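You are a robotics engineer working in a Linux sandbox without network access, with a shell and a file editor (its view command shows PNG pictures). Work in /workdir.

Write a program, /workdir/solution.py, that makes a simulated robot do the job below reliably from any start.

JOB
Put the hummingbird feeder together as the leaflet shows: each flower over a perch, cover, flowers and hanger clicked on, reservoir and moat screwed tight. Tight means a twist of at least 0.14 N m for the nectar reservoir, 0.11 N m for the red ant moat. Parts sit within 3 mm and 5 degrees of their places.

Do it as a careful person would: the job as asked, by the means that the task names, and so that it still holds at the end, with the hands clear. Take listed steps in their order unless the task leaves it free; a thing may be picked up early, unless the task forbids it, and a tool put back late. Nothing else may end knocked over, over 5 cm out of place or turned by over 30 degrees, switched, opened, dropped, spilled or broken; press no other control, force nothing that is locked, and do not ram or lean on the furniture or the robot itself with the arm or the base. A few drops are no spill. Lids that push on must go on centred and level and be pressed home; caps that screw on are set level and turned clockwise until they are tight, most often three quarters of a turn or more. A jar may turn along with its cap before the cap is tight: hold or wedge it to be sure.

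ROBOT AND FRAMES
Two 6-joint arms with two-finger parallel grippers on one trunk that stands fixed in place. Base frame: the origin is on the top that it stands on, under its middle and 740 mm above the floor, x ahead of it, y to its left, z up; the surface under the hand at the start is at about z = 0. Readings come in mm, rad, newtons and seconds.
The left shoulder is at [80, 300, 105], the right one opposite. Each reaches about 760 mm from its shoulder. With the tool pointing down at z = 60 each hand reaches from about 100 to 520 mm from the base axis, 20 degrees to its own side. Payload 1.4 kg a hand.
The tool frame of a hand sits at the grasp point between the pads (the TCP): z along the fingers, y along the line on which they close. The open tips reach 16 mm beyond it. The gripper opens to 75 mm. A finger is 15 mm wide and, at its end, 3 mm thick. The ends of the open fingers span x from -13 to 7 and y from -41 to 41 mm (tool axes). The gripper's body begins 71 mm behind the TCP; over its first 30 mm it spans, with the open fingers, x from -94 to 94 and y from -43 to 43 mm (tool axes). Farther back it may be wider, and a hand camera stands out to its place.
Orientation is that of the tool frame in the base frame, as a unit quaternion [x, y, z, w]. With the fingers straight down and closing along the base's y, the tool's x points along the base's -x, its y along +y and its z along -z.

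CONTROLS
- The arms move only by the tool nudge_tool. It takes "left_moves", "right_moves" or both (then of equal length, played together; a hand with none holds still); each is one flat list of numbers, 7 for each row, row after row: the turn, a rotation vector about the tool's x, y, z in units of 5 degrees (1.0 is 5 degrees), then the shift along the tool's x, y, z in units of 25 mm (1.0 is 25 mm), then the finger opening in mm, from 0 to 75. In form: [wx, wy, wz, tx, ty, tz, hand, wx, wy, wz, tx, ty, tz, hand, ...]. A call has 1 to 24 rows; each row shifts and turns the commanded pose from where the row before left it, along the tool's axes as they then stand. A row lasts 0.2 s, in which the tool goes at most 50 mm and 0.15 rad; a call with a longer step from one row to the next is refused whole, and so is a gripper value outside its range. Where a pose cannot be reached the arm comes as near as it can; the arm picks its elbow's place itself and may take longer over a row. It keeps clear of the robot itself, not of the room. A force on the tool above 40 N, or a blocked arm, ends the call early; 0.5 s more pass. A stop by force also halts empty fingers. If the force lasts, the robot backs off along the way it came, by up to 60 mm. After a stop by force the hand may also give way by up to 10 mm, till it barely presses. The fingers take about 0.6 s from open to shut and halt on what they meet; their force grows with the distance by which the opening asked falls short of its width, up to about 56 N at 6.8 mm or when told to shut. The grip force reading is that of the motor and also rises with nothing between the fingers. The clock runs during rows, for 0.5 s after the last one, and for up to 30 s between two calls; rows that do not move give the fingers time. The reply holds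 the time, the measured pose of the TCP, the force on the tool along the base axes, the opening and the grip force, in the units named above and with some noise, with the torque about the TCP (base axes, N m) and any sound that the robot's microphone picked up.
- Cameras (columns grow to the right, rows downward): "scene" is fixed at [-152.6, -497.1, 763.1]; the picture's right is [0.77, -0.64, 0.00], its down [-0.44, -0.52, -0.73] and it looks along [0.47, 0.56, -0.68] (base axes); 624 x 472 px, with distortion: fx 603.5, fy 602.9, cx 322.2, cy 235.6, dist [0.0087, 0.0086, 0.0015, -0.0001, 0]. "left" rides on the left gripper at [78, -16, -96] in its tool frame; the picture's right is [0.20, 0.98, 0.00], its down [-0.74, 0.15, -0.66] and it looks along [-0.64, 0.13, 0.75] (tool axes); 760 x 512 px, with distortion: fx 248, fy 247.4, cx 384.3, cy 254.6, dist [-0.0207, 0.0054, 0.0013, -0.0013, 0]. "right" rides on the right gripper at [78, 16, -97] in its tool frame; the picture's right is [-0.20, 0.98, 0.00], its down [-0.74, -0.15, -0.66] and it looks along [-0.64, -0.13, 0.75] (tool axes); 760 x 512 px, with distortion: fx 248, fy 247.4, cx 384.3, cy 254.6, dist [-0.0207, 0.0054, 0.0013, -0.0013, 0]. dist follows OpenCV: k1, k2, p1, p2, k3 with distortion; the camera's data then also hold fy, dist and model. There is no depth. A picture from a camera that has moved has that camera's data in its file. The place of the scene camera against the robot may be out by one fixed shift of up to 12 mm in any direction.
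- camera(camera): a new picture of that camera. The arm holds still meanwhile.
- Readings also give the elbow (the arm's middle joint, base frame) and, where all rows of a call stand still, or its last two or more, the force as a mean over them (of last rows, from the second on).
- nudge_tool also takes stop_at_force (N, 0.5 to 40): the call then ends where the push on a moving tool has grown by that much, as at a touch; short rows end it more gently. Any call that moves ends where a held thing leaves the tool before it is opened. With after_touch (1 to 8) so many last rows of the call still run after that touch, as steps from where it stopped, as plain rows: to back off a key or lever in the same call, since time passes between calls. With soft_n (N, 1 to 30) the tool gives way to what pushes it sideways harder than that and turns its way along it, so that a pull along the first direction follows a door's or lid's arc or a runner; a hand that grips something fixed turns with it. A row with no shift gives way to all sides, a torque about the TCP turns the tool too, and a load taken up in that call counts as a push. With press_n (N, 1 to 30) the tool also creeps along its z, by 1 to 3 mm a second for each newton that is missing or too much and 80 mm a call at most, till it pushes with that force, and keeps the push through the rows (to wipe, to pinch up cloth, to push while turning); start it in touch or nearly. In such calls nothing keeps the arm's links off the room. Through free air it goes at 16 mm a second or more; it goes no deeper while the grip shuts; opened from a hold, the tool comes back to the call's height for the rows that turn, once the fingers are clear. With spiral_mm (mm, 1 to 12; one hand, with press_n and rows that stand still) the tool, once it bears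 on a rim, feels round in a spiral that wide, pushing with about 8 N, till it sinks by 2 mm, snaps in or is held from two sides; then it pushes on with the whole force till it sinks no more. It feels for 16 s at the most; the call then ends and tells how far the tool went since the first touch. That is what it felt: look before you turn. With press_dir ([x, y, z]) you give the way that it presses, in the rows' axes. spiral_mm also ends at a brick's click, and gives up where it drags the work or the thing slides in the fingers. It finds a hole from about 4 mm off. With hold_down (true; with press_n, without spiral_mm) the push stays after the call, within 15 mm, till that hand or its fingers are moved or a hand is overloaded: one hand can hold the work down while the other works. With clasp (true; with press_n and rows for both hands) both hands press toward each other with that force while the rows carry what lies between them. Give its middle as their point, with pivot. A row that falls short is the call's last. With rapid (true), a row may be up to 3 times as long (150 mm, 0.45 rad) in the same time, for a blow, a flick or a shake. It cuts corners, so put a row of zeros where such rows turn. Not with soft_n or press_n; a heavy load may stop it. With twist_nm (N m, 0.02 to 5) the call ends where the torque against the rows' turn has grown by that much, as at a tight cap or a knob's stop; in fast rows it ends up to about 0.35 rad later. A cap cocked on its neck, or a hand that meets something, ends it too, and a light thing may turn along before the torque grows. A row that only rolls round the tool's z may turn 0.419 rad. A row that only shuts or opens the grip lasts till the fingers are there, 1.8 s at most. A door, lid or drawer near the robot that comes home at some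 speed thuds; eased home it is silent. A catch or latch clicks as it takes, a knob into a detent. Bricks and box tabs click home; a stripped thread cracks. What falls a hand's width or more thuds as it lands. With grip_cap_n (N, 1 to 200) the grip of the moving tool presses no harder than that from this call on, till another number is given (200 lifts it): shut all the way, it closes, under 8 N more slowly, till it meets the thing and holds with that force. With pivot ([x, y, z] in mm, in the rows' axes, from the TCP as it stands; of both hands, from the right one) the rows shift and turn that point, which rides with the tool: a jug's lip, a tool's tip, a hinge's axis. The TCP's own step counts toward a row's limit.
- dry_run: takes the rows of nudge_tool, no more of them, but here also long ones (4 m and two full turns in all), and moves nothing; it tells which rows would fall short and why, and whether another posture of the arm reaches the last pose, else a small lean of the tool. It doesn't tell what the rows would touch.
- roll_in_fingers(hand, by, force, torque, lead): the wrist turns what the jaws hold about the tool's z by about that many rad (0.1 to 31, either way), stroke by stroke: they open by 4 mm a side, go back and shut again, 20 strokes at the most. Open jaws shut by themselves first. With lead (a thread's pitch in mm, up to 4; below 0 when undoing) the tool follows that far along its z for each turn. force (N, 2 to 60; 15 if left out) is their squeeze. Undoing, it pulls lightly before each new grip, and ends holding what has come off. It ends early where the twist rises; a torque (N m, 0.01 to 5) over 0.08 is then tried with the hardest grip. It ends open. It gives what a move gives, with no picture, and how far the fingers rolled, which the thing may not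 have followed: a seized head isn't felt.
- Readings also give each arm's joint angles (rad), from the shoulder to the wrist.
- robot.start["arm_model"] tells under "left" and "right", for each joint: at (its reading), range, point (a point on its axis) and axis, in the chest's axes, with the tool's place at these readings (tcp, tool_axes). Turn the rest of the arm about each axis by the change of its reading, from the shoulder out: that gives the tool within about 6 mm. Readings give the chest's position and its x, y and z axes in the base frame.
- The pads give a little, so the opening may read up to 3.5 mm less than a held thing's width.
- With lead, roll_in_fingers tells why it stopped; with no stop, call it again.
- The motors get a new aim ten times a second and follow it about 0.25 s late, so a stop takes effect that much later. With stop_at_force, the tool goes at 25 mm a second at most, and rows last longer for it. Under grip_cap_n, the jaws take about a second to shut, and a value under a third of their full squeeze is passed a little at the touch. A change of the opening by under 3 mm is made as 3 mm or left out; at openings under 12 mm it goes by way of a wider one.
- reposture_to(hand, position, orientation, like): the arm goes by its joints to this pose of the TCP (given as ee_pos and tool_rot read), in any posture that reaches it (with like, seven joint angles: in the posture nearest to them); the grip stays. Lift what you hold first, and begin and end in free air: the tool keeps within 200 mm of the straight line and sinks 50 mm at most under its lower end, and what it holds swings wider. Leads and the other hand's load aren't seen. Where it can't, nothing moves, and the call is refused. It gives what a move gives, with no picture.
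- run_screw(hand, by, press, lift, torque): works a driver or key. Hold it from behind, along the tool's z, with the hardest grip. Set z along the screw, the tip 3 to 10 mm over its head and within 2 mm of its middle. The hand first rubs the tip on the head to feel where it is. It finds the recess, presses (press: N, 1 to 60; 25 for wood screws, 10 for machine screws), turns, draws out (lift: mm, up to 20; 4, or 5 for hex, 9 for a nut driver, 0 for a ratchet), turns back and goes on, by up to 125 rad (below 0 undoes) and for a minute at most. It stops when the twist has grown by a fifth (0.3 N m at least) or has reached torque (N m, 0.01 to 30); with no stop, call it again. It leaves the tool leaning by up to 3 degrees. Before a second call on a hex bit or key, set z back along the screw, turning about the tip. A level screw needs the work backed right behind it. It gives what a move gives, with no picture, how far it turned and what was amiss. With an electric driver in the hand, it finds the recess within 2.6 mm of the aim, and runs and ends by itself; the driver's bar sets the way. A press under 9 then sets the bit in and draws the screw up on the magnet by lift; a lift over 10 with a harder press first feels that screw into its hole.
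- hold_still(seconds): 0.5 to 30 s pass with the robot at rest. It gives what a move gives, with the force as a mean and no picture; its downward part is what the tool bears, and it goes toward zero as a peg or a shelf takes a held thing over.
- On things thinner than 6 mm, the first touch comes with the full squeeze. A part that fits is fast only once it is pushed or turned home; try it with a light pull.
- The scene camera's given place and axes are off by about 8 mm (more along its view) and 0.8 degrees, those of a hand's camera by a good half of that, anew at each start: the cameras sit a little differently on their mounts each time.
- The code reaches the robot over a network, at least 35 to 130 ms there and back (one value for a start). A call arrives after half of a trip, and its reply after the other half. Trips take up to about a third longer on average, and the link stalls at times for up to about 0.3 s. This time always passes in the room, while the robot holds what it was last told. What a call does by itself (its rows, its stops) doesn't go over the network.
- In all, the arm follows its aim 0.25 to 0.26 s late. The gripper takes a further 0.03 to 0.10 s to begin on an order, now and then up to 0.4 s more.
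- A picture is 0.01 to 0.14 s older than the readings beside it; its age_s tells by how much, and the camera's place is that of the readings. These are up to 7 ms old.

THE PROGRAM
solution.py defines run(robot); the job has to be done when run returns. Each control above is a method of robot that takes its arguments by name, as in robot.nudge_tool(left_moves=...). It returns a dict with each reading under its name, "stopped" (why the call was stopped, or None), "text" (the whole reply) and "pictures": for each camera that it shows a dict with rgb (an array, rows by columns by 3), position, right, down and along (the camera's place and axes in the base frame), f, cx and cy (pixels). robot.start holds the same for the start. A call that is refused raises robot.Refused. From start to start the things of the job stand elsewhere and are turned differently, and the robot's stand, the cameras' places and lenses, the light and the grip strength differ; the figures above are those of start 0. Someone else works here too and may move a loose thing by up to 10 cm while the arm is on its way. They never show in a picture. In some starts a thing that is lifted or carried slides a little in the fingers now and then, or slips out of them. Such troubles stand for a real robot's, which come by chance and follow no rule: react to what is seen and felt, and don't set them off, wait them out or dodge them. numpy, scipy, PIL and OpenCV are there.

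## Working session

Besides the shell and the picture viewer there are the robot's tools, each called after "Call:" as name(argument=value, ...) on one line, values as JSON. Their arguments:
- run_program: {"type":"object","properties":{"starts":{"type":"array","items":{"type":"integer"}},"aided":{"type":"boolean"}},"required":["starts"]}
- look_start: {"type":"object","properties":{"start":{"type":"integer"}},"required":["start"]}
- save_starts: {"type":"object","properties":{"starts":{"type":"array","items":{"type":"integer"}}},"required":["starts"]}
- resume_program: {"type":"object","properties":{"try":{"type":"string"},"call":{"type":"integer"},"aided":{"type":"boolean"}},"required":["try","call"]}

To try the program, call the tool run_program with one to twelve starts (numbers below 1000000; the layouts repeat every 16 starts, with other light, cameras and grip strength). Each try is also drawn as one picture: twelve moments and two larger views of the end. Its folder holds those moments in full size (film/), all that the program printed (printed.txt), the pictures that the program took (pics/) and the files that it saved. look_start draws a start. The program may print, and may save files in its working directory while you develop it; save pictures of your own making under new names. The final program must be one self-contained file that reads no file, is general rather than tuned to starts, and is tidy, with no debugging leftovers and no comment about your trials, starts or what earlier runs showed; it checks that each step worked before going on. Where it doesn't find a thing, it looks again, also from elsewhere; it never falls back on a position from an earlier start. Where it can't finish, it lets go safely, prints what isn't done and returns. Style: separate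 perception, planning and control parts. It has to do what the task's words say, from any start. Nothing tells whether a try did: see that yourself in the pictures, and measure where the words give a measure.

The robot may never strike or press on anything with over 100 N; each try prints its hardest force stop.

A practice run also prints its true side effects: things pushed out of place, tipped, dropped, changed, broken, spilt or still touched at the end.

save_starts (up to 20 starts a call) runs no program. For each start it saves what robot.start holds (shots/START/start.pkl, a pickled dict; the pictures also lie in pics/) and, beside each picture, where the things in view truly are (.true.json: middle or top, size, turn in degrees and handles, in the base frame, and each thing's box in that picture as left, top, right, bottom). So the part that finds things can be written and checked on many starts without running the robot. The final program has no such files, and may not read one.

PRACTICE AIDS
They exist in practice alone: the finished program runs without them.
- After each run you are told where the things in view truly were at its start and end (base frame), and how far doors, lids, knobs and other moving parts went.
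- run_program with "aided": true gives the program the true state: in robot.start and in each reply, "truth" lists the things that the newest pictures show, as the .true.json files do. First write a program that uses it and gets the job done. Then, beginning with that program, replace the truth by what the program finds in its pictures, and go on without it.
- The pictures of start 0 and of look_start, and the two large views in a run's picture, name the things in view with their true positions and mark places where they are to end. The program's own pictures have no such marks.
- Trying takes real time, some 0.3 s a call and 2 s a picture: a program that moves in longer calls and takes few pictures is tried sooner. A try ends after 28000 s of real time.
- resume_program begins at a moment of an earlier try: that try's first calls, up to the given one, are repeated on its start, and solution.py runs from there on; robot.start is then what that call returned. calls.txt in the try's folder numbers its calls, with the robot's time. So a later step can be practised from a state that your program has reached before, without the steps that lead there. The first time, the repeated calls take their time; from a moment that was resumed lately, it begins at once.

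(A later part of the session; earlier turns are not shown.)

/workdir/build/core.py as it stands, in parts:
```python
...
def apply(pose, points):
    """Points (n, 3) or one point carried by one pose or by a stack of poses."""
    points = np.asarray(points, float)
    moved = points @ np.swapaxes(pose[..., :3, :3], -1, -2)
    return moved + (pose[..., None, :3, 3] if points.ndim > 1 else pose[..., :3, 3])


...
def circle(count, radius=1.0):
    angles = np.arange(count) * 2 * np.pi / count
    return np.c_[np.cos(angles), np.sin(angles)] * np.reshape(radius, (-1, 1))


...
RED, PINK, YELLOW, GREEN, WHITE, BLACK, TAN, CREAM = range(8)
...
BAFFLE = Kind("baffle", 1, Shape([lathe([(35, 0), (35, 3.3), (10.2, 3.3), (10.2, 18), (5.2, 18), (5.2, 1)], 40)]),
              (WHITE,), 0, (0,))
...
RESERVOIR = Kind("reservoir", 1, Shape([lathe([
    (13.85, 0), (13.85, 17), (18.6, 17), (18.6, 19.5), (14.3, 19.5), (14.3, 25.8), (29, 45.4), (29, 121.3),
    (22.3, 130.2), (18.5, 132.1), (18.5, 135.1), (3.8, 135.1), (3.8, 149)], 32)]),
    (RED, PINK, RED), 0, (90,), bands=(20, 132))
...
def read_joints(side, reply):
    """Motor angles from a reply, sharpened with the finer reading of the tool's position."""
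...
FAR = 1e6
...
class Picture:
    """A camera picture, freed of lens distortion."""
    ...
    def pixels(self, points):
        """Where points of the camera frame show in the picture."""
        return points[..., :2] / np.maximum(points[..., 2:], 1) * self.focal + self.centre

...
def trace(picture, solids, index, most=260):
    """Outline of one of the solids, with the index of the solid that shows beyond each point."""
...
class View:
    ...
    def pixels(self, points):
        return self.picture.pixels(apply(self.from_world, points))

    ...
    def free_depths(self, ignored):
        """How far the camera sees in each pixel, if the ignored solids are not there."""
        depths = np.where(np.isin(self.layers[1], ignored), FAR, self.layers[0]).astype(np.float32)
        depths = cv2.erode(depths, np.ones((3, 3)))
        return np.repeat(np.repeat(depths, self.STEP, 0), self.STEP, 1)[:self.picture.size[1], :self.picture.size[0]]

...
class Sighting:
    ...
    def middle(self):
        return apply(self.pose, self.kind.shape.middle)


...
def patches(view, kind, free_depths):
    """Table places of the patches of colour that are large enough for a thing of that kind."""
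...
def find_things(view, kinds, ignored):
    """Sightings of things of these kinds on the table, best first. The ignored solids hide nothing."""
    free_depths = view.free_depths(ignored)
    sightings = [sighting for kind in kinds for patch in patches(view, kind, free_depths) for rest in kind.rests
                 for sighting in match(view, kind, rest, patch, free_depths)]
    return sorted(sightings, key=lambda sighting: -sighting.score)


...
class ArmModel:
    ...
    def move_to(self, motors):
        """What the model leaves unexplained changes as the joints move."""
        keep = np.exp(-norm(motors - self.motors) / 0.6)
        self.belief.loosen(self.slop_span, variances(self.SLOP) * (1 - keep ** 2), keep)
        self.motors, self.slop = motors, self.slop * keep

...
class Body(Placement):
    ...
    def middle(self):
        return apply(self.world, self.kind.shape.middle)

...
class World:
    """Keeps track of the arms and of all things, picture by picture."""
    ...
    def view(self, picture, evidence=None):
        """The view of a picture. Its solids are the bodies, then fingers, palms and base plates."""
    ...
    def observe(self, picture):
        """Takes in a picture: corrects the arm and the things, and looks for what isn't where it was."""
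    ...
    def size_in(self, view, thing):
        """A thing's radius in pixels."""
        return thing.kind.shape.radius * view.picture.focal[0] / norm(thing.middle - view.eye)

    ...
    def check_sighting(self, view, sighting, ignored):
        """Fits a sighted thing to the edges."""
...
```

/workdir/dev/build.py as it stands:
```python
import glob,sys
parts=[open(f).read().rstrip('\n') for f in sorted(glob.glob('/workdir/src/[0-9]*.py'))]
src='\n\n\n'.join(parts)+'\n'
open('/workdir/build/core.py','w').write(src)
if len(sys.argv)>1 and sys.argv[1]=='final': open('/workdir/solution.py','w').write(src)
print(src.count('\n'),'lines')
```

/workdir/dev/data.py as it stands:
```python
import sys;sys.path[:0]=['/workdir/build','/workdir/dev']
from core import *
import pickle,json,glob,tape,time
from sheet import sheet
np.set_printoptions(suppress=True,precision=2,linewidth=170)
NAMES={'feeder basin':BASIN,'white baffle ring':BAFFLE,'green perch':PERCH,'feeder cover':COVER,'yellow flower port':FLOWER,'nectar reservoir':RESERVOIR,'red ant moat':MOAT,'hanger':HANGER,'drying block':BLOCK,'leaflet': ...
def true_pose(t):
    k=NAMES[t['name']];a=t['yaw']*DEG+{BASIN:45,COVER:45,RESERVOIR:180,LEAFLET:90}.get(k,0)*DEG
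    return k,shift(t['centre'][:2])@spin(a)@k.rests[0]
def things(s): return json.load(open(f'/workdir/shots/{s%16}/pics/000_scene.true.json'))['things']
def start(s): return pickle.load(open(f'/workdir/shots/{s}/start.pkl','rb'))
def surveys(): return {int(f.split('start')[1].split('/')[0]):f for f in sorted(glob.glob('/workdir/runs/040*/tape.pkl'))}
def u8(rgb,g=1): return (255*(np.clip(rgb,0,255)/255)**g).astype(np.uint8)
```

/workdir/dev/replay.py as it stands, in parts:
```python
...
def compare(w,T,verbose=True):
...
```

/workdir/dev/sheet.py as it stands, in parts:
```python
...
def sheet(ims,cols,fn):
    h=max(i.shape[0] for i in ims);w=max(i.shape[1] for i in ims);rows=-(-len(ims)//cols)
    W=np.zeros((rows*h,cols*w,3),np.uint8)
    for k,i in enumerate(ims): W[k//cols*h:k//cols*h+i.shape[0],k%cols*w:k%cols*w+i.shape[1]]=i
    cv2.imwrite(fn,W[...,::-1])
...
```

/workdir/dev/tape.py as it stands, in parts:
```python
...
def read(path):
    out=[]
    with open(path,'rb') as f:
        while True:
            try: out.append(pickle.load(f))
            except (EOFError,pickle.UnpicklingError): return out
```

```bash
cd /workdir; cat dev/lib2.py; cat solution.py; export OMP_NUM_THREADS=1; python3 dev/build.py; timeout 500 python3 dev/replay.py 10 '[-1,1,3,6,8,10,12]' 2>&1 | cut -c1-210 | tail -20
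```

```text
import sys;sys.path.insert(0,'/workdir/dev')
from lib1 import rv,logR,Rx,Ry,Rz,down,SGN,LO,HI,q_from,fk,ik,Rot
import numpy as np,pickle,glob,os,cv2
from eng import T,inv,app
D=np.radians
def chain(side,q):
    p=np.array([60,300*SGN[side],105.]);A=[np.array([0,0,1.])];O=[p];R=Rz(q[0]);p=p+R@[20,0,0];C=[]
    for i,v in((1,[0,0,264]),(2,[-60,0,245]),(3,[0,0,74])):
        A.append(R[:,1]);O.append(p);R=R@Ry(q[i]);n=p+R@v;C.append((p+n)/2);p=n
    A.append(R[:,0]);O.append(p);R=R@Rx(q[4]);A.append(R[:,2]);O.append(p);R=R@Rz(q[5]);C+= [p+R@[0,0,15],p+R@[0,0,70]]
    return np.array(A),np.array(O),np.array(C)
def grav(side,q):
    A,O,C=chain(side,q);m=np.array([1.47,0.98,0.47,0.4,0.6]);t=np.zeros(6)
    for j in range(1,6):
        for k in range(j-1,5): t[j]+=A[j]@np.cross((C[k]-O[j])/1000,[0,0,-9.81*m[k]])
    return t
CAL=dict(right=dict(off=D([-0.07,1.5,-1.0,-1.2,-0.97,-2.35]),base=[0.23,-1.65,0,-2.5,-1,1],comp=D([0,0.03,0.17,0.38,1.1,0])),
 left=dict(off=D([0.58,-0.36,-0.57,-1.8,0.81,5.94]),base=[-0.12,-0.56,0,-15.1,-5.7,-6.7],comp=D([0,0.08,-0.22,0.92,1.72,0])))
def baseT(side):
    b=CAL[side]['base'];B=T(None,[60,300*SGN[side],0]);return B@T(rv(D(b[:3])),b[3:])@inv(B)
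def model(side,q):
    c=CAL[side];return baseT(side)@T(*fk(side,q+c['off']+c['comp']*grav(side,q))[::-1])
def solve(side,X,m=0.01):
    c=CAL[side];Y=inv(baseT(side))@X;q0=ik(side,Y[:3,3],Y[:3,:3])
    if q0 is None: return None
    q=q0-c['off']
    for i in range(2): q=q0-c['off']-c['comp']*grav(side,q)
    return q if (q>LO+m).all() and (q<HI-m).all() else None
SKIP=('_ee_pos','_tool_rot','_wrist_','_grip_w','_grasp_f','_joint a','_elbow','chest','clock','text','truth','pictures','joints allow','mean force','stops so far','stopped in row')
DB=D([.04,.1,.2,.4,.45,.35])
class Rig:
    def __init__(s,robot,resume=None):
        s.r=robot;s.n=0;s.log=[];s.hist={};s.pics=[];s.L=Arm(s,'left');s.R=Arm(s,'right');s.truth={}
        if resume:
            h=pickle.load(open(f'/workdir/runs/{resume[0]}/hist.pkl','rb'));s.hist=h;s.n=resume[1]
            for a,st in zip((s.L,s.R),h[s.n]): a.cp,a.cR,a.grip,a.bias=st;a.upd(st_d) if False else None
        if 'left_ee_pos' in robot.start: s.upd(robot.start)
        if not resume:
            for a in(s.L,s.R): a.cp=a.p.copy();a.cR=a.Rm.copy()
    def upd(s,d):
        s.d=d
        for a in(s.L,s.R): a.upd(d)
    def call(s,name,**kw):
        d=getattr(s.r,name)(**kw);s.n+=1
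        if 'left_ee_pos' in d: s.upd(d)
        extra={k:v for k,v in d.items() if not any(t in k for t in SKIP) and v is not None and k!='taken'}
        if extra: print(f'   [{s.n}]',str(extra).replace('; the commanded pose is now the measured one','')[:260])
        if 'left_ee_pos' in d: s.log.append((name,{k:v for k,v in kw.items() if 'moves' not in k},[(a.qc,a.q,a.F,a.M,d.get(a.side+'_mean force')) for a in(s.L,s.R)]));pickle.dump(s.log,open('calls.pkl','wb'))
        return d
    def save(s):
        s.hist[s.n]=[(a.cp,a.cR,a.grip,a.bias.copy()) for a in(s.L,s.R)];pickle.dump(s.hist,open('hist.pkl','wb'))
    def mark(s,tag):
        s.call('hold_still',seconds=0.5);s.save();print('== MARK',tag,s.n)
    def pic(s,cam,tag='',names=()):
        d=s.call('camera',camera=cam);p=d['pictures'][cam];a=s.L if cam=='left' else s.R
        s.pics.append(dict(cam=cam,tag=tag,pic=p,q=a.q,w=a.w,truth=d.get('truth')));pickle.dump(s.pics,open('pics.pkl','wb'))
        for t in d.get('truth') or []:
            if any(n in t['name'] for n in names) and np.linalg.norm(np.array(t['centre'][:2])-a.X[:2,3])<(330 if t['name'] not in('green perch','yellow flower port') else 40): print('     T',tag,t['name'],t['centre'],'yaw',t['yaw'],'tilt',t['tilt'],t['foot_top_z'])
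        return d
class Arm:
    def __init__(s,rig,side): s.g=rig;s.side=side;s.grip=75;s.bias=np.zeros(6);s.slack=np.zeros(6)
    def upd(s,d):
        k=s.side;s.p=np.array(d[k+'_ee_pos']);s.Rm=Rot.from_quat(d[k+'_tool_rot']).as_matrix();s.q=q_from(k,d[k+'_joint angles'])
        q=ik(k,s.p,s.Rm)
        s.w=d[k+'_grip_width'];s.gf=d[k+'_grasp_force'];s.F=np.array(d[k+'_wrist_force']);s.M=np.array(d[k+'_wrist_torque']);s.X=model(k,s.q)
    @property
    def qc(s): return ik(s.side,s.cp,s.cR)
    @property
    def Xc(s): return model(s.side,s.qc-s.bias)
    def rep(s,tag,X=None):
        e='' if X is None else f'err {(s.X[:3,3]-X[:3,3]).round(1)} {np.degrees(logR(s.X[:3,:3]@X[:3,:3].T)).round(1)}'
        print(f'[{s.g.n}]',s.side[0],tag,'p',s.X[:3,3].round(1),e,'F',s.F,'M',s.M,'w',s.w,s.gf)
    def rows(s,qs):
        rows=[]
        for q in qs:
            s.slack=np.clip(s.slack+q+s.bias-s.qc,-DB,DB);p,R=fk(s.side,q+s.bias);rows+=list(logR(s.cR.T@R)/D(5))+list(s.cR.T@(p-s.cp)/25)+[s.grip];s.cp=p;s.cR=R
        return [float(x) for x in rows]
    def resync(s): s.cp=s.p.copy();s.cR=s.Rm.copy();s.bias=np.zeros(6);s.slack=np.zeros(6)
    def play(s,qs,**kw):
        for i in range(0,len(qs),24):
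            d=s.g.call('nudge_tool',**{s.side+'_moves':s.rows(qs[i:i+24])},**kw)
            if d['stopped']: s.resync();break
        return d
    def line(s,X,step=25,astep=.1,grip=None,**kw):
        if grip is not None: s.grip=grip
        A=s.Xc;w=logR(A[:3,:3].T@X[:3,:3]);n=int(max(1,np.ceil(np.linalg.norm(X[:3,3]-A[:3,3])/step),np.ceil(np.linalg.norm(w)/astep)))
        qs=[solve(s.side,T(A[:3,:3]@rv(w*i/n),A[:3,3]+(X[:3,3]-A[:3,3])*i/n)) for i in range(1,n+1)]
        assert all(q is not None for q in qs),'unreachable line'
        return s.play(qs+qs[-1:],**kw)
    def joint(s,X,grip=None,**kw):
        if grip is not None: s.grip=grip
        q1=solve(s.side,X);assert q1 is not None,'unreachable'
        s.bias=np.zeros(6);q0=s.qc;n=1
        while True:
            qs=[q0+(q1-q0)*i/n for i in range(n+1)];P=[fk(s.side,q) for q in qs]
            if all(np.linalg.norm(a[0]-b[0])<35 and np.linalg.norm(logR(a[1].T@b[1]))<0.13 for a,b in zip(P,P[1:])): break
            n+=1
        return s.play(qs[1:]+[q1],**kw)
    def settle(s,X,n=4,tol=.8):
        q=solve(s.side,X);es=[]
        for i in range(n):
            es.append(round(np.linalg.norm(s.X[:3,3]-X[:3,3]),1))
            if es[-1]<tol and abs(q-s.q).max()<D(.7): break
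            e=q-s.q;s.bias=s.qc-q+np.where(abs(e)>D(.1),.9*e+DB*np.sign(e)-s.slack,0);s.bias=np.clip(s.bias,-D(3),D(3));s.play([q,q])
        s.rep(f'settle{[float(e) for e in es]}',X)
    def hand(s,w,**kw):
        s.grip=w;d=s.g.call('nudge_tool',**{s.side+'_moves':[0,0,0,0,0,0,w]*2},**kw);s.rep('hand');return d
    def dn(s): return [float(x) for x in -s.X[2,:3]]
    def turn(s,c,deg,step=5,dz=0,**kw):
        A=s.Xc;n=int(np.ceil(abs(deg)/step));C=T(None,c)
        qs=[solve(s.side,up(C@T(Rz(D(deg*i/n)))@inv(C)@A,dz*i/n)) for i in range(1,n+1)];assert all(q is not None for q in qs),'turn'
        y0=s.X[:3,:3];d=s.play(qs,**kw);s.rep('turn %.1f'%np.degrees(logR(s.X[:3,:3]@y0.T)[2]));return d
    def press(s,n,rows=8,**kw):
        d=s.g.call('nudge_tool',**{s.side+'_moves':[0,0,0,0,0,0,s.grip]*rows},press_n=n,press_dir=s.dn(),**kw);s.rep(f'press{n}')
        return d
def P(p,yaw=0,pitch=0): return T(down(yaw,pitch),p)
def up(X,h): return T(None,[0,0,h])@X
K=np.array([350,350,350,11,11,11.])
def tq(side,q,p,F):
    A,O,C=chain(side,q);return np.array([a@np.cross((p-o)/1000,F) for a,o in zip(A,O)])
def push(s,X,f,f0,ahead=0,rows=4):
    """hold orientation of X, zero lateral force, f down"""
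    c=CAL[s.side]['comp'];p=X[:3,3]+X[:3,2]*ahead
    t0=tq(s.side,s.q,p,[0,0,-f0]);t1=tq(s.side,s.q,p,[0,0,-f])
    now=model(s.side,s.q-c*t0);Y=T(X[:3,:3],app(now,[0,0,ahead])-X[:3,2]*ahead)
    q=solve(s.side,Y)+t1*(c+1/K);s.bias=np.zeros(6);q0=s.qc
    d=s.play([q0+(q-q0)*k/rows for k in range(1,rows+1)]+[q,q,q]);now=model(s.side,s.q-c*t1)
    print('   push',f,'p',now[:3,3].round(1),'rot',np.degrees(logR(now[:3,:3]@X[:3,:3].T)).round(1),'F',d.get(s.side+'_mean force'),'M',s.M);return d
import sys;sys.path[:0]=['/workdir/build','/workdir/dev']
from core import *
from tape import Recorder
import time
POSES=[(12,230,200,20,-45),(0,270,250,38,0),(48,250,220,28,12),(58,190,160,5,35),(25,190,150,12,-80),(0,250,200,15,0)]
def survey_q(side,pan,r,z,pitch,yaw):
    s=-SIDES[side];return backward(spin(s*pan*DEG)@shift([r,0,z])@tool_down(s*yaw*DEG,pitch*DEG))
def run(robot):
    t0=time.time();print('begin',t0)
    r=Recorder(robot);rng=np.random.default_rng(1)
    for side in SIDES:
        aim=read_joints(side,robot.start)
        def go(q1,tag,tail=2,lead=.15):
            nonlocal aim
            n=3
            while True:
                t=np.linspace(0,1,n+1);s=t*t*(3-2*t);qs=aim+s[:,None]*(q1-aim)
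                qs[1:-1,3:]+=lead/.2*np.gradient(qs,axis=0)[1:-1,3:];qs=np.clip(qs,JOINT_LOW+.01,JOINT_HIGH-.01)
                P=forward(qs);tw=np.array([to_twist(a) for a in inverse(P[:-1])@P[1:]])
                if norm(tw[:,:3]).max()<.147 and norm(tw[:,3:]).max()<45: break
                n+=1
            rows=np.c_[np.vstack([tw,np.zeros((tail,6))])/([5*DEG]*3+[25]*3),np.full(n+tail,75)]
            r.note=(tag,side,aim.copy(),q1.copy())
            for i in range(0,len(rows),24):
                d=r.nudge_tool(**{side+'_moves':rows[i:i+24].ravel().tolist()})
                if d['stopped']: print('STOP',side,tag,d['stopped'])
            aim=q1
        for k,p in enumerate(POSES):
            go(survey_q(side,*p),'big');r.camera(camera=side)
            if k in(1,3): r.camera(camera='scene')
        q0=aim.copy()
        for k in range(6): go(q0+rng.normal(size=6)*([.01,.01,.01,.02,.02,.02])*(1 if k%2 else .4),'small',tail=1)
    print('end',time.time(),time.time()-t0)
if __name__=='__main__':
    np.set_printoptions(suppress=True,precision=2)
    for p in POSES:
        q=survey_q('right',*p);F=nominal_base('right')@link_frames(q);print(q,((q>JOINT_LOW+.05)&(q<JOINT_HIGH-.05)).all(),F[2,:3,3],F[6,:3,3],apply(F[6],[[-94,0,-60],[78,16,-97]]).ravel())
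1431 lines
start 11.6s bas?5 cov1 dry0 flo?2 flo1 flo0 han?1 han?40/-52° lea3 moa?3 per?1 per?0 per?3 per0 | false: han | unseen: baf flo res
0 l 1.7s bas?5 cov2/21° dry1 flo?2 flo2 flo0 han?1 han?39/-52° lea3 moa?3 per?2 per2 per?3 per0 | false: han | unseen: baf flo res
1 l 1.5s bas?5 cov2/9° dry1 flo?3 flo1 flo0 han?1 han?39/-52° lea3 moa?3 per?3 per2 per?3 per0 | false: han | unseen: baf flo res
2 s 6.3s bas?5 cov2/9° dry1 flo?2 flo1 flo0 flo?2 han?1 han?39/-52° han?32/68° lea3 moa?3 per?3 per2 per?3 per0 | false: han | unseen: baf res
3 l 1.5s bas1 cov3/10° dry0 flo2 flo1 flo1 flo?1 han1 lea3 moa2 per?3 per2 per?3 per0 | false:  | unseen: baf res
4 l 0.9s bas1 cov3/10° dry0 flo1 flo1 flo1 flo?1 han1 lea2 moa3 per1 per2 per2 per0 | false:  | unseen: baf res
5 s 3.4s bas1 cov3/10° dry0 flo1 flo1 flo1 flo?1 han1 lea2 moa2 per1 per2 per2 per0 res?4/3° | false:  | unseen: baf
6 l 0.8s bas1 cov3/10° dry0 flo1 flo1 flo1 flo?1 han1 lea2 moa3 per2 per2 per2 per0 res?4/3° | false:  | unseen: baf
7 l 0.5s bas1 cov3/10° dry0 flo1 flo0 flo1 flo?1 han1 lea2 moa3 per2 per2 per2 per0 | false:  | unseen: baf res
8 r 0.3s bas1 cov3/10° dry0 flo1 flo0 flo0 flo0 han0 lea2 moa0 per1 per2 per2 per0 | false:  | unseen: baf res
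9 r 0.4s bas1 cov3/10° dry1 flo1 flo0 flo0 flo1 han0 lea2 moa0 per1 per2 per2 per0 | false:  | unseen: baf res
10 s 3.9s bas1 cov3/10° dry1 flo1 flo0 flo0 flo1 han0 lea2 moa0 per1 per2 per1 per0 | false:  | unseen: baf res
11 r 1.1s bas1 cov3 dry1 flo2 flo1 flo0 flo1 han1 lea2 moa0 per1 per4 per1 per1 | false:  | unseen: baf res
12 r 0.5s bas1 cov3 dry1 flo1 flo1 flo0 flo1 han0 lea2 moa1 per0 per3 per1 per1 | false:  | unseen: baf res
13 s 4.4s bas1 cov3 dry1 flo1 flo1 flo0 flo1 han0 lea2 moa1 per0 per3 per1 per1 | false:  | unseen: baf res
14 r 0.3s bas0 cov3 dry1 flo1 flo0 flo0 flo1 han0 lea2 moa1 per0 per3 per1 per1 | false:  | unseen: baf res
15 r 0.4s bas0 cov3 dry1 flo1 flo1 flo0 flo1 han0 lea2 moa1 per0 per3 per1 per1 | false:  | unseen: baf res
S 10 40s bas0 cov3 dry1 flo1 flo1 flo0 flo1 han0 lea2 moa1 per0 per3 per1 per1 | false:  | unseen: baf res
```

View /tmp/s.png

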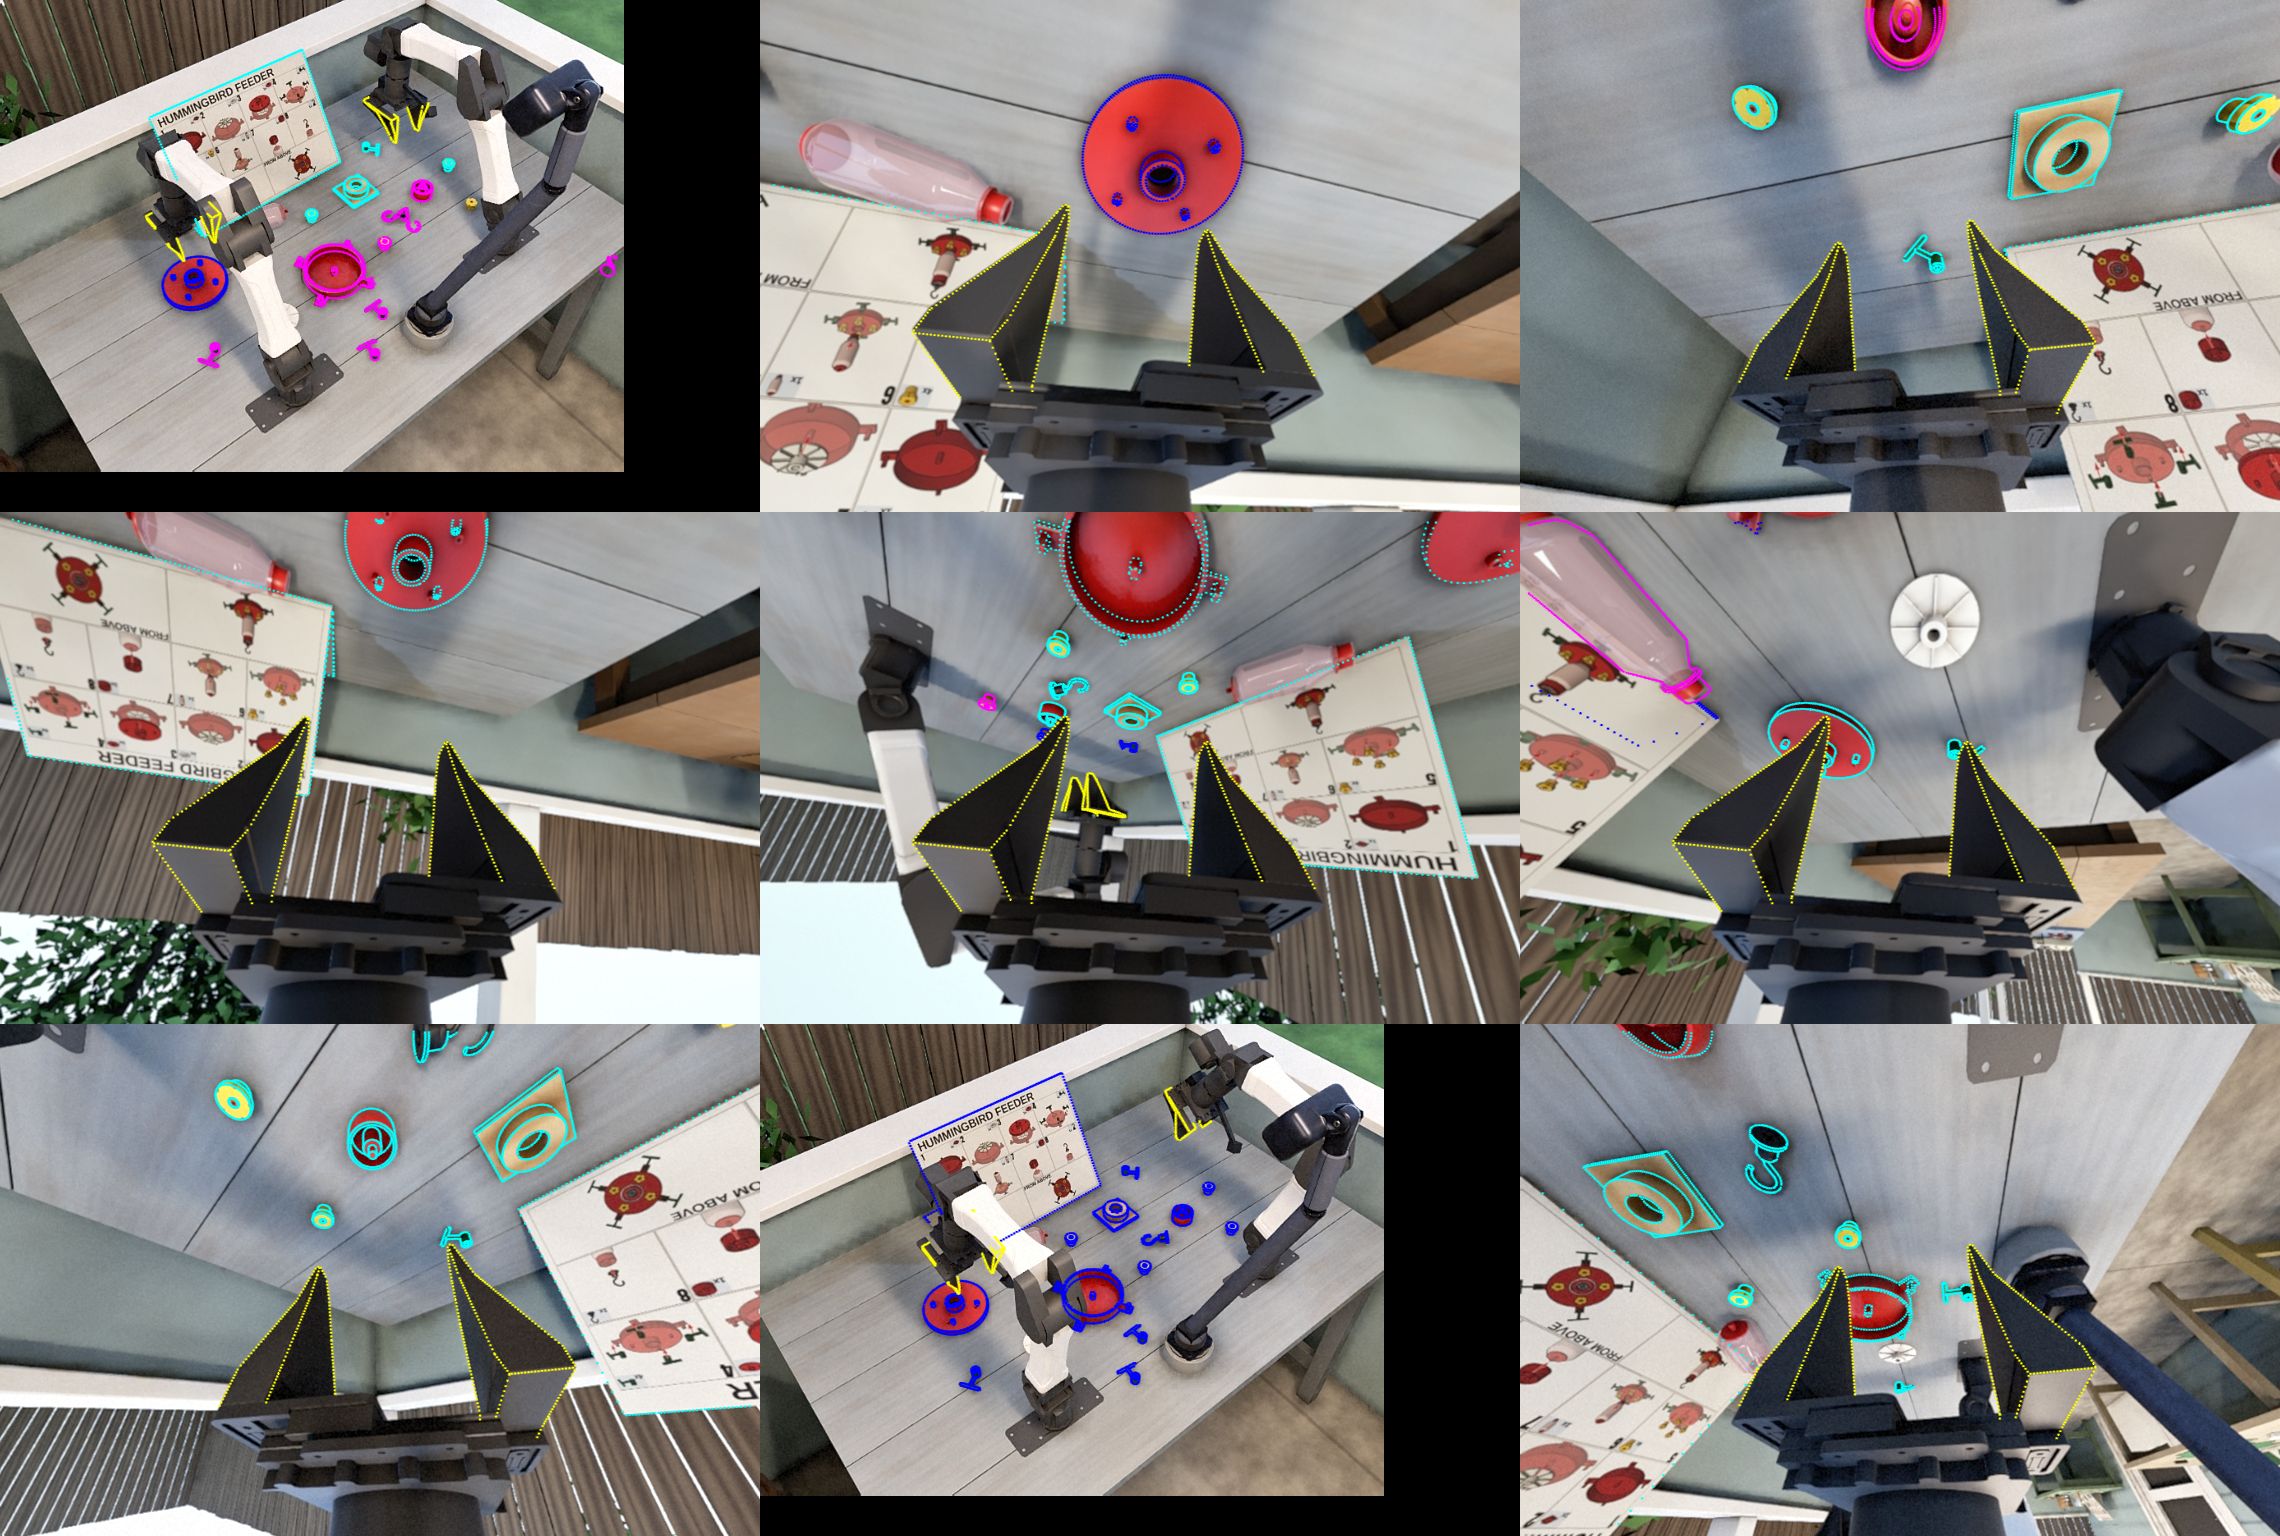

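```bash
cd /workdir; export OMP_NUM_THREADS=1; cat > /tmp/d1.py <<'E'
import sys;sys.path.insert(0,'/workdir/dev')
from replay import *
import core
s=10;Tp=tape.read(surveys()[s]);w=World(Tp[0][2]);ims=[]
def dbg(pic):
    v=w.view(pic);fd=v.free_depths([])
    ims.append(u8(255*np.dstack([v.evidence[PINK],v.evidence[WHITE],v.evidence[RED]])+60*(fd<FAR)[...,None]))
    for k in(BAFFLE,RESERVOIR):
        ps=patches(v,k,fd);print(k.name,[len(p) for p in ps],[(x.middle[:2].round(),round(x.score,2),(lambda f:(f.support.round(2),f.detail.round(2)))(w.check_sighting(v,x,[]))) for x in find_things(v,[k],[])])
dbg(Picture('left',Tp[0][2]['pictures']['left']));k=0
for n,kw,d,_ in Tp[1:]:
    if n=='camera':
        pic=Picture(kw['camera'],d['pictures'][kw['camera']]);w.observe(pic)
        if k in(3,4,6,7): dbg(pic)
        if k==6:
            print(pic.rgb[100:130:10,410],pic.rgb[100:130:10,300],pic.rgb[20:100:30,100])
        k+=1
        if k>7: break
    else:
        for side,a in w.arms.items(): a.move_to(read_joints(side,d))
sheet(ims,3,'/tmp/s.png')
E
python3 /tmp/d1.py | cut -c1-250
```

```text
baffle [1416] []
reservoir [11404] [(array([452., 110.]), np.float32(0.73), (array([0.7]), array([0.66])))]
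baffle [420, 569] []
reservoir [4226] [(array([446., 106.]), np.float32(0.84), (array([0.66]), array([0.65])))]
baffle [5927, 233, 149, 242, 203, 149, 29] [(array([215., 209.]), np.float32(0.67), (array([0.37]), array([0.38]))), (array([ 122., -234.]), np.float32(0.51), (array([0.15]), array([0.11])))]
reservoir [7324] [(array([452., 107.]), np.float32(0.77), (array([0.68]), array([0.64])))]
baffle [6100, 14249, 97, 3556, 849, 93, 2002, 88] [(array([213., 217.]), np.float32(0.92), (array([0.04]), array([0.29]))), (array([689., 155.]), np.float32(0.72), (array([0.03]), array([0.02]))), (array([625., 158.]), np.float32(0.71), (array([0.05]
reservoir [1869, 2186] []
[[148. 140. 131.]
 [225. 221. 216.]
 [ 45.  41.  36.]] [[134. 137. 139.]
 [134. 136. 140.]
 [132. 136. 138.]] [[133. 132. 131.]
 [ 81.  81.  81.]
 [160. 130. 133.]]
baffle [892] []
reservoir [4962] [(array([448., 106.]), np.float32(0.78), (array([0.64]), array([0.63])))]
```

View /tmp/s.png

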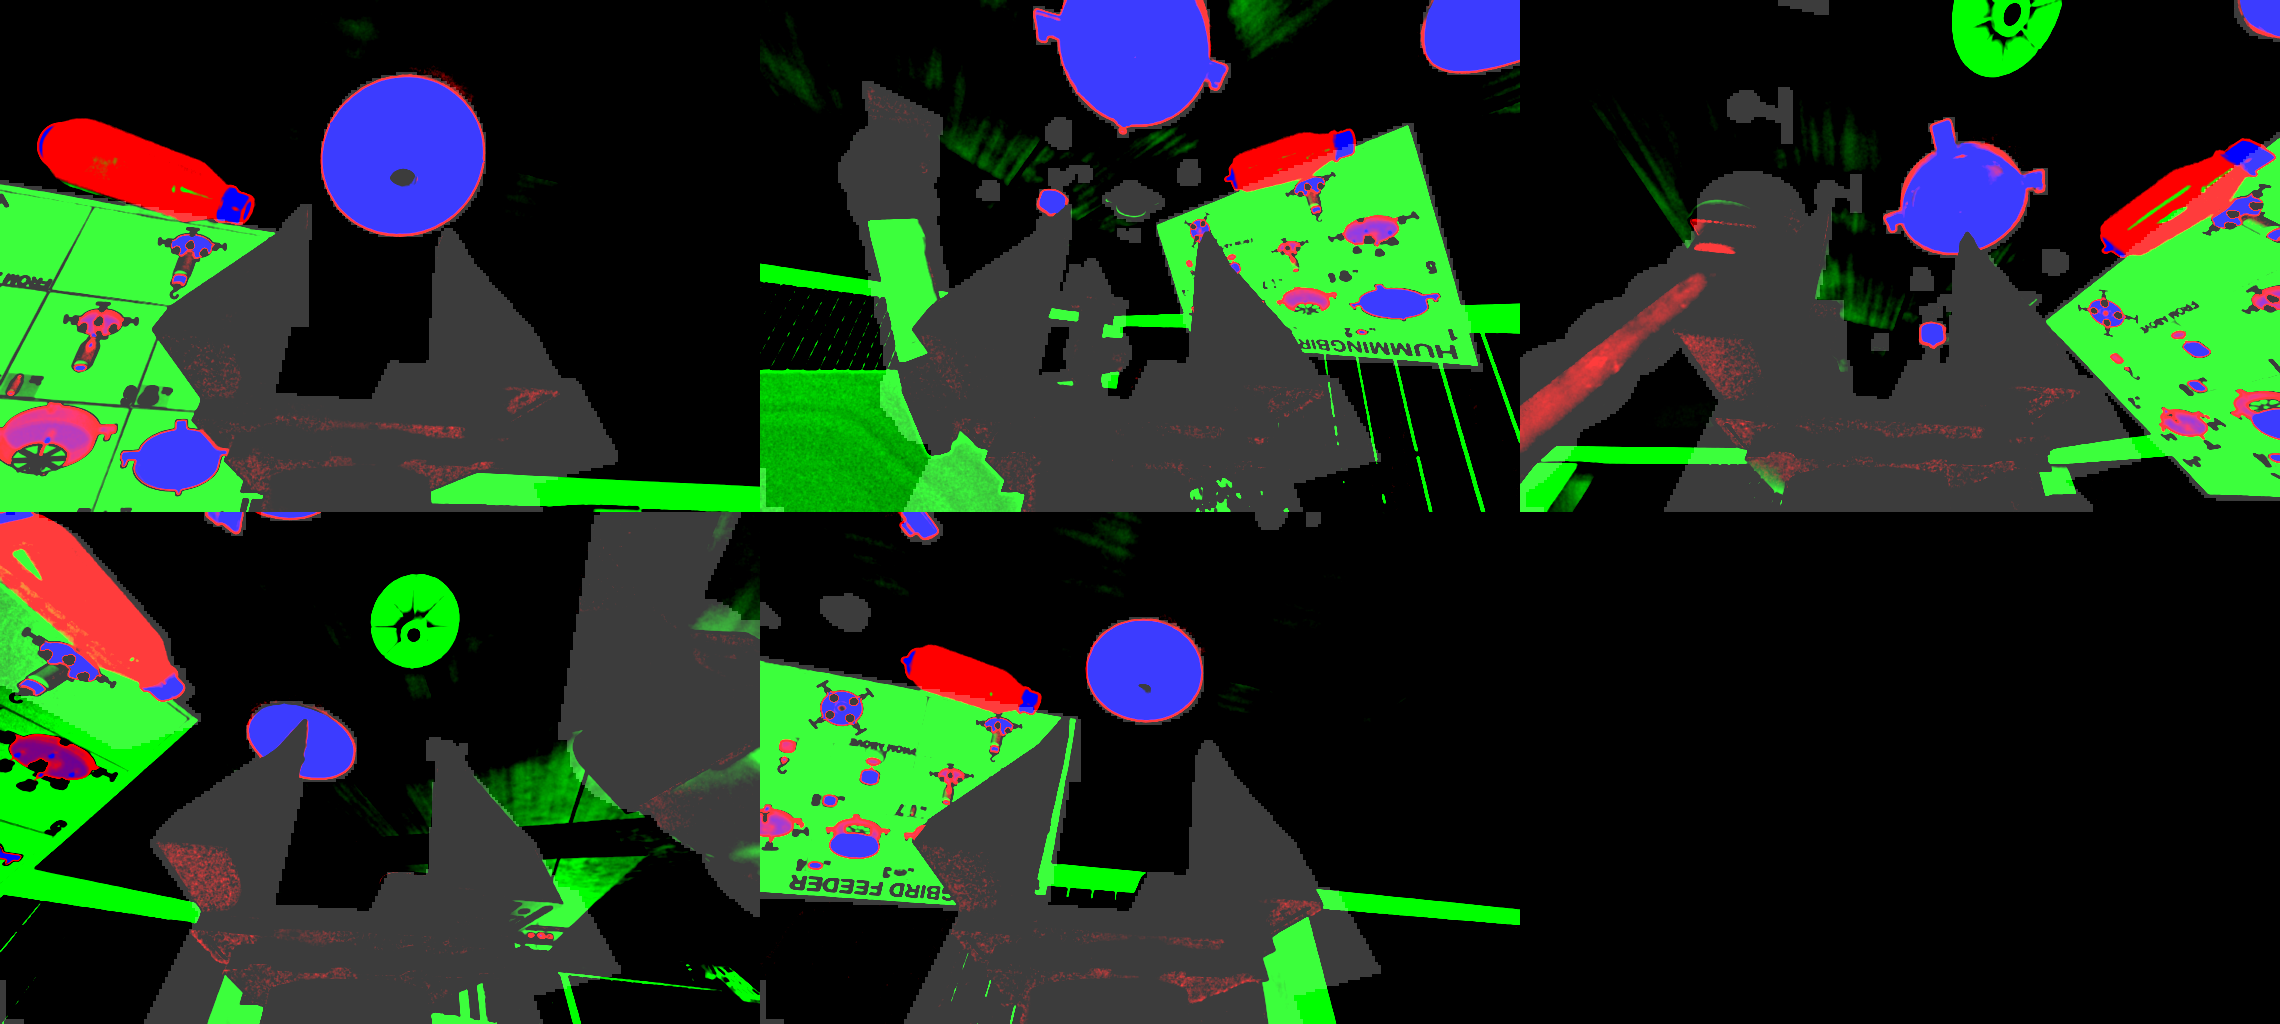

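```bash
cd /workdir; export OMP_NUM_THREADS=1; cat > /tmp/d1.py <<'E'
import sys;sys.path.insert(0,'/workdir/dev')
from replay import *
import core
s=10;Tp=tape.read(surveys()[s]);w=World(Tp[0][2]);ims=[]
def crop(pic,sh,poses,n=500):
    u=pic.pixels(apply(poses[0],sh.vertices));c=(u.min(0)+u.max(0))/2;h=(u.max(0)-u.min(0)).max()*.6;k=n/2/h
    im=u8(cv2.warpAffine(pic.rgb,np.array([[k,0,n/2-k*c[0]],[0,k,n/2-k*c[1]]]),(n,n),flags=cv2.INTER_CUBIC))
    for P,col in zip(poses,[(0,0,255),(0,255,0)]):
        o=trace(pic,[(sh,P)],0)
        for u in pic.pixels(apply(P,o.points)): cv2.circle(im,tuple((((u-c)*k+n/2)*16).astype(int).tolist()),14,col,-1,cv2.LINE_AA,4)
    return im
def dbg(pic):
    v=w.view(pic)
    for k in(BAFFLE,RESERVOIR):
        for x in find_things(v,[k],[])[:1]:
            f=w.check_sighting(v,x,[]);ims.append(crop(pic,k.shape,[v.from_world@x.pose,f.poses[0]]));print(k.name,f.support)
dbg(Picture('left',Tp[0][2]['pictures']['left']));k=0
for n,kw,d,_ in Tp[1:]:
    if n=='camera':
        pic=Picture(kw['camera'],d['pictures'][kw['camera']]);w.observe(pic)
        if k in(3,4,6,7): dbg(pic)
        k+=1
        if k>7: break
    else:
        for side,a in w.arms.items(): a.move_to(read_joints(side,d))
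sheet(ims,3,'/tmp/s.png')
print([(t['name'],t['size'],t['centre'],t['foot_top_z']) for t in things(10) if t['name'] in('white baffle ring','nectar reservoir')])
E
python3 /tmp/d1.py | cut -c1-250; grep -n -i "baffle" dev/shapes.py
```

```text
reservoir [0.7]
reservoir [0.66]
baffle [0.37]
reservoir [0.68]
baffle [0.04]
reservoir [0.64]
[('white baffle ring', [70.0, 70.0, 18.0], [218.0, 221.0, 9.0], [0.0, 18.0]), ('nectar reservoir', [58.0, 58.0, 149.0], [460.0, 110.0, 29.0], [-5.0, 62.0])]
5: baffle=dict(R=35,h=2.5,Rh=10,Ri=5.3,H=18),
25:    if kind=='baffle': return [lathe([(p.R,0),(p.R,p.h),(p.Rh,p.h),(p.Rh,p.H),(p.Ri,p.H),(p.Ri,1)],40)]
46:KIND={'feeder basin':'basin','white baffle ring':'baffle','green perch':'perch','feeder cover':'cover','yellow flower port':'flower','nectar reservoir':'bottle','red ant moat':'moat','hanger':'hanger','drying block':'block'}
47:HUE=dict(basin=(0,.85,.5),cover=(0,.85,.5),moat=(0,.85,.5),perch=(0,-.85,.5),flower=(0,0,1),block=(0,.1,1),bottle=(0.,1,0),baffle=(1,0,0),hanger=(-1,0,0))
```

View /tmp/s.png

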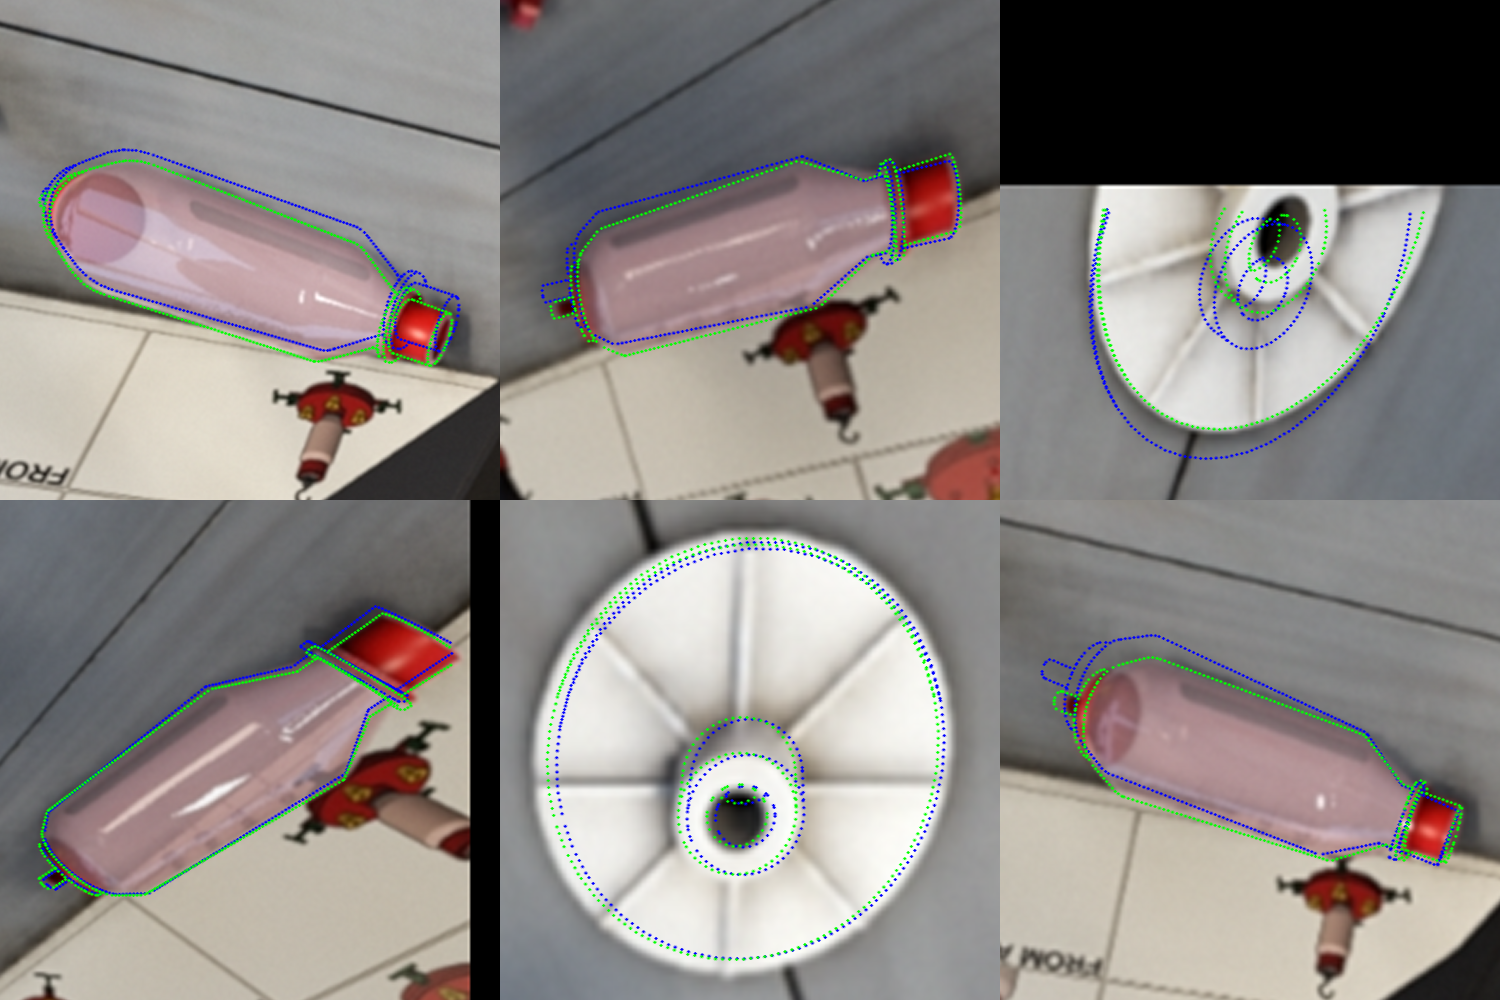

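```bash
cd /workdir; export OMP_NUM_THREADS=1; cat > /tmp/d2.py <<'E'
import sys;sys.path.insert(0,'/workdir/dev')
from replay import *
ims=[]
def crop(pic,sh,poses,n=400):
    u=pic.pixels(apply(poses[0],sh.vertices));c=(u.min(0)+u.max(0))/2;h=(u.max(0)-u.min(0)).max()*.6;k=n/2/h
    im=u8(cv2.warpAffine(pic.rgb,np.array([[k,0,n/2-k*c[0]],[0,k,n/2-k*c[1]]]),(n,n),flags=cv2.INTER_CUBIC))
    for P,col in zip(poses,[(0,0,255),(0,255,0)]):
        o=trace(pic,[(sh,P)],0)
        for u in pic.pixels(apply(P,o.points)): cv2.circle(im,tuple((((u-c)*k+n/2)*16).astype(int).tolist()),11,col,-1,cv2.LINE_AA,4)
    return im
for s in (2,3,6,8):
  Tp=tape.read(surveys()[s]);w=World(Tp[0][2]);c=0
  for n,kw,d,_ in Tp[1:]:
    if n=='camera':
        if kw['camera']=='scene': continue
        pic=Picture(kw['camera'],d['pictures'][kw['camera']]);w.observe(pic)
        v=w.view(pic);ig=[i for i,b in enumerate(v.bodies) if b.kind is BAFFLE]
        for x in find_things(v,[BAFFLE],ig)[:1]:
            if x.score>.7 and w.size_in(v,x)>25 and c<3:
                f=w.check_sighting(v,x,ig);ims.append(crop(pic,BAFFLE.shape,[f.poses[0]]));print(s,f.support,x.middle,end=' ');c+=1
    else:
        for side,a in w.arms.items(): a.move_to(read_joints(side,d))
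  print(compare(w,[true_pose(t) for t in things(s)]),[t['size'] for t in things(s) if 'baffle' in t['name']])
sheet(ims,4,'/tmp/s.png')
E
python3 /tmp/d2.py | cut -c1-350
```

```text
2 [0.01] [ 150.42 -181.57    9.  ] bas1 cov2 dry1 flo1 flo0 flo1 flo1 han0 lea2 moa1 per1 per0 per1 per1 res1 | false:  | unseen: baf [[70.0, 70.0, 18.0]]
bas0 cov2 dry1 flo2 flo0 flo0 flo0 han1 lea7 moa1 per2 per1 per2 per2 res2 | false:  | unseen: baf [[70.0, 70.0, 18.0]]
6 [0.43] [164.25 323.96   9.  ] bas1 cov2 dry1 flo1 flo1 flo1 han1 lea2 moa0 per1 per3 per1 per1 res2 | false: flo!! | unseen: baf [[70.0, 70.0, 18.0]]
8 [0.32] [383.68 421.77   9.  ] 8 [0.34] [381.99 424.24   9.  ] baf?2 bas2 cov1 dry1 flo0 flo1 flo1 flo2 lea2 moa1 per4 per5 per1 per1 res1 | false:  | unseen: han [[70.0, 70.0, 18.0]]
```

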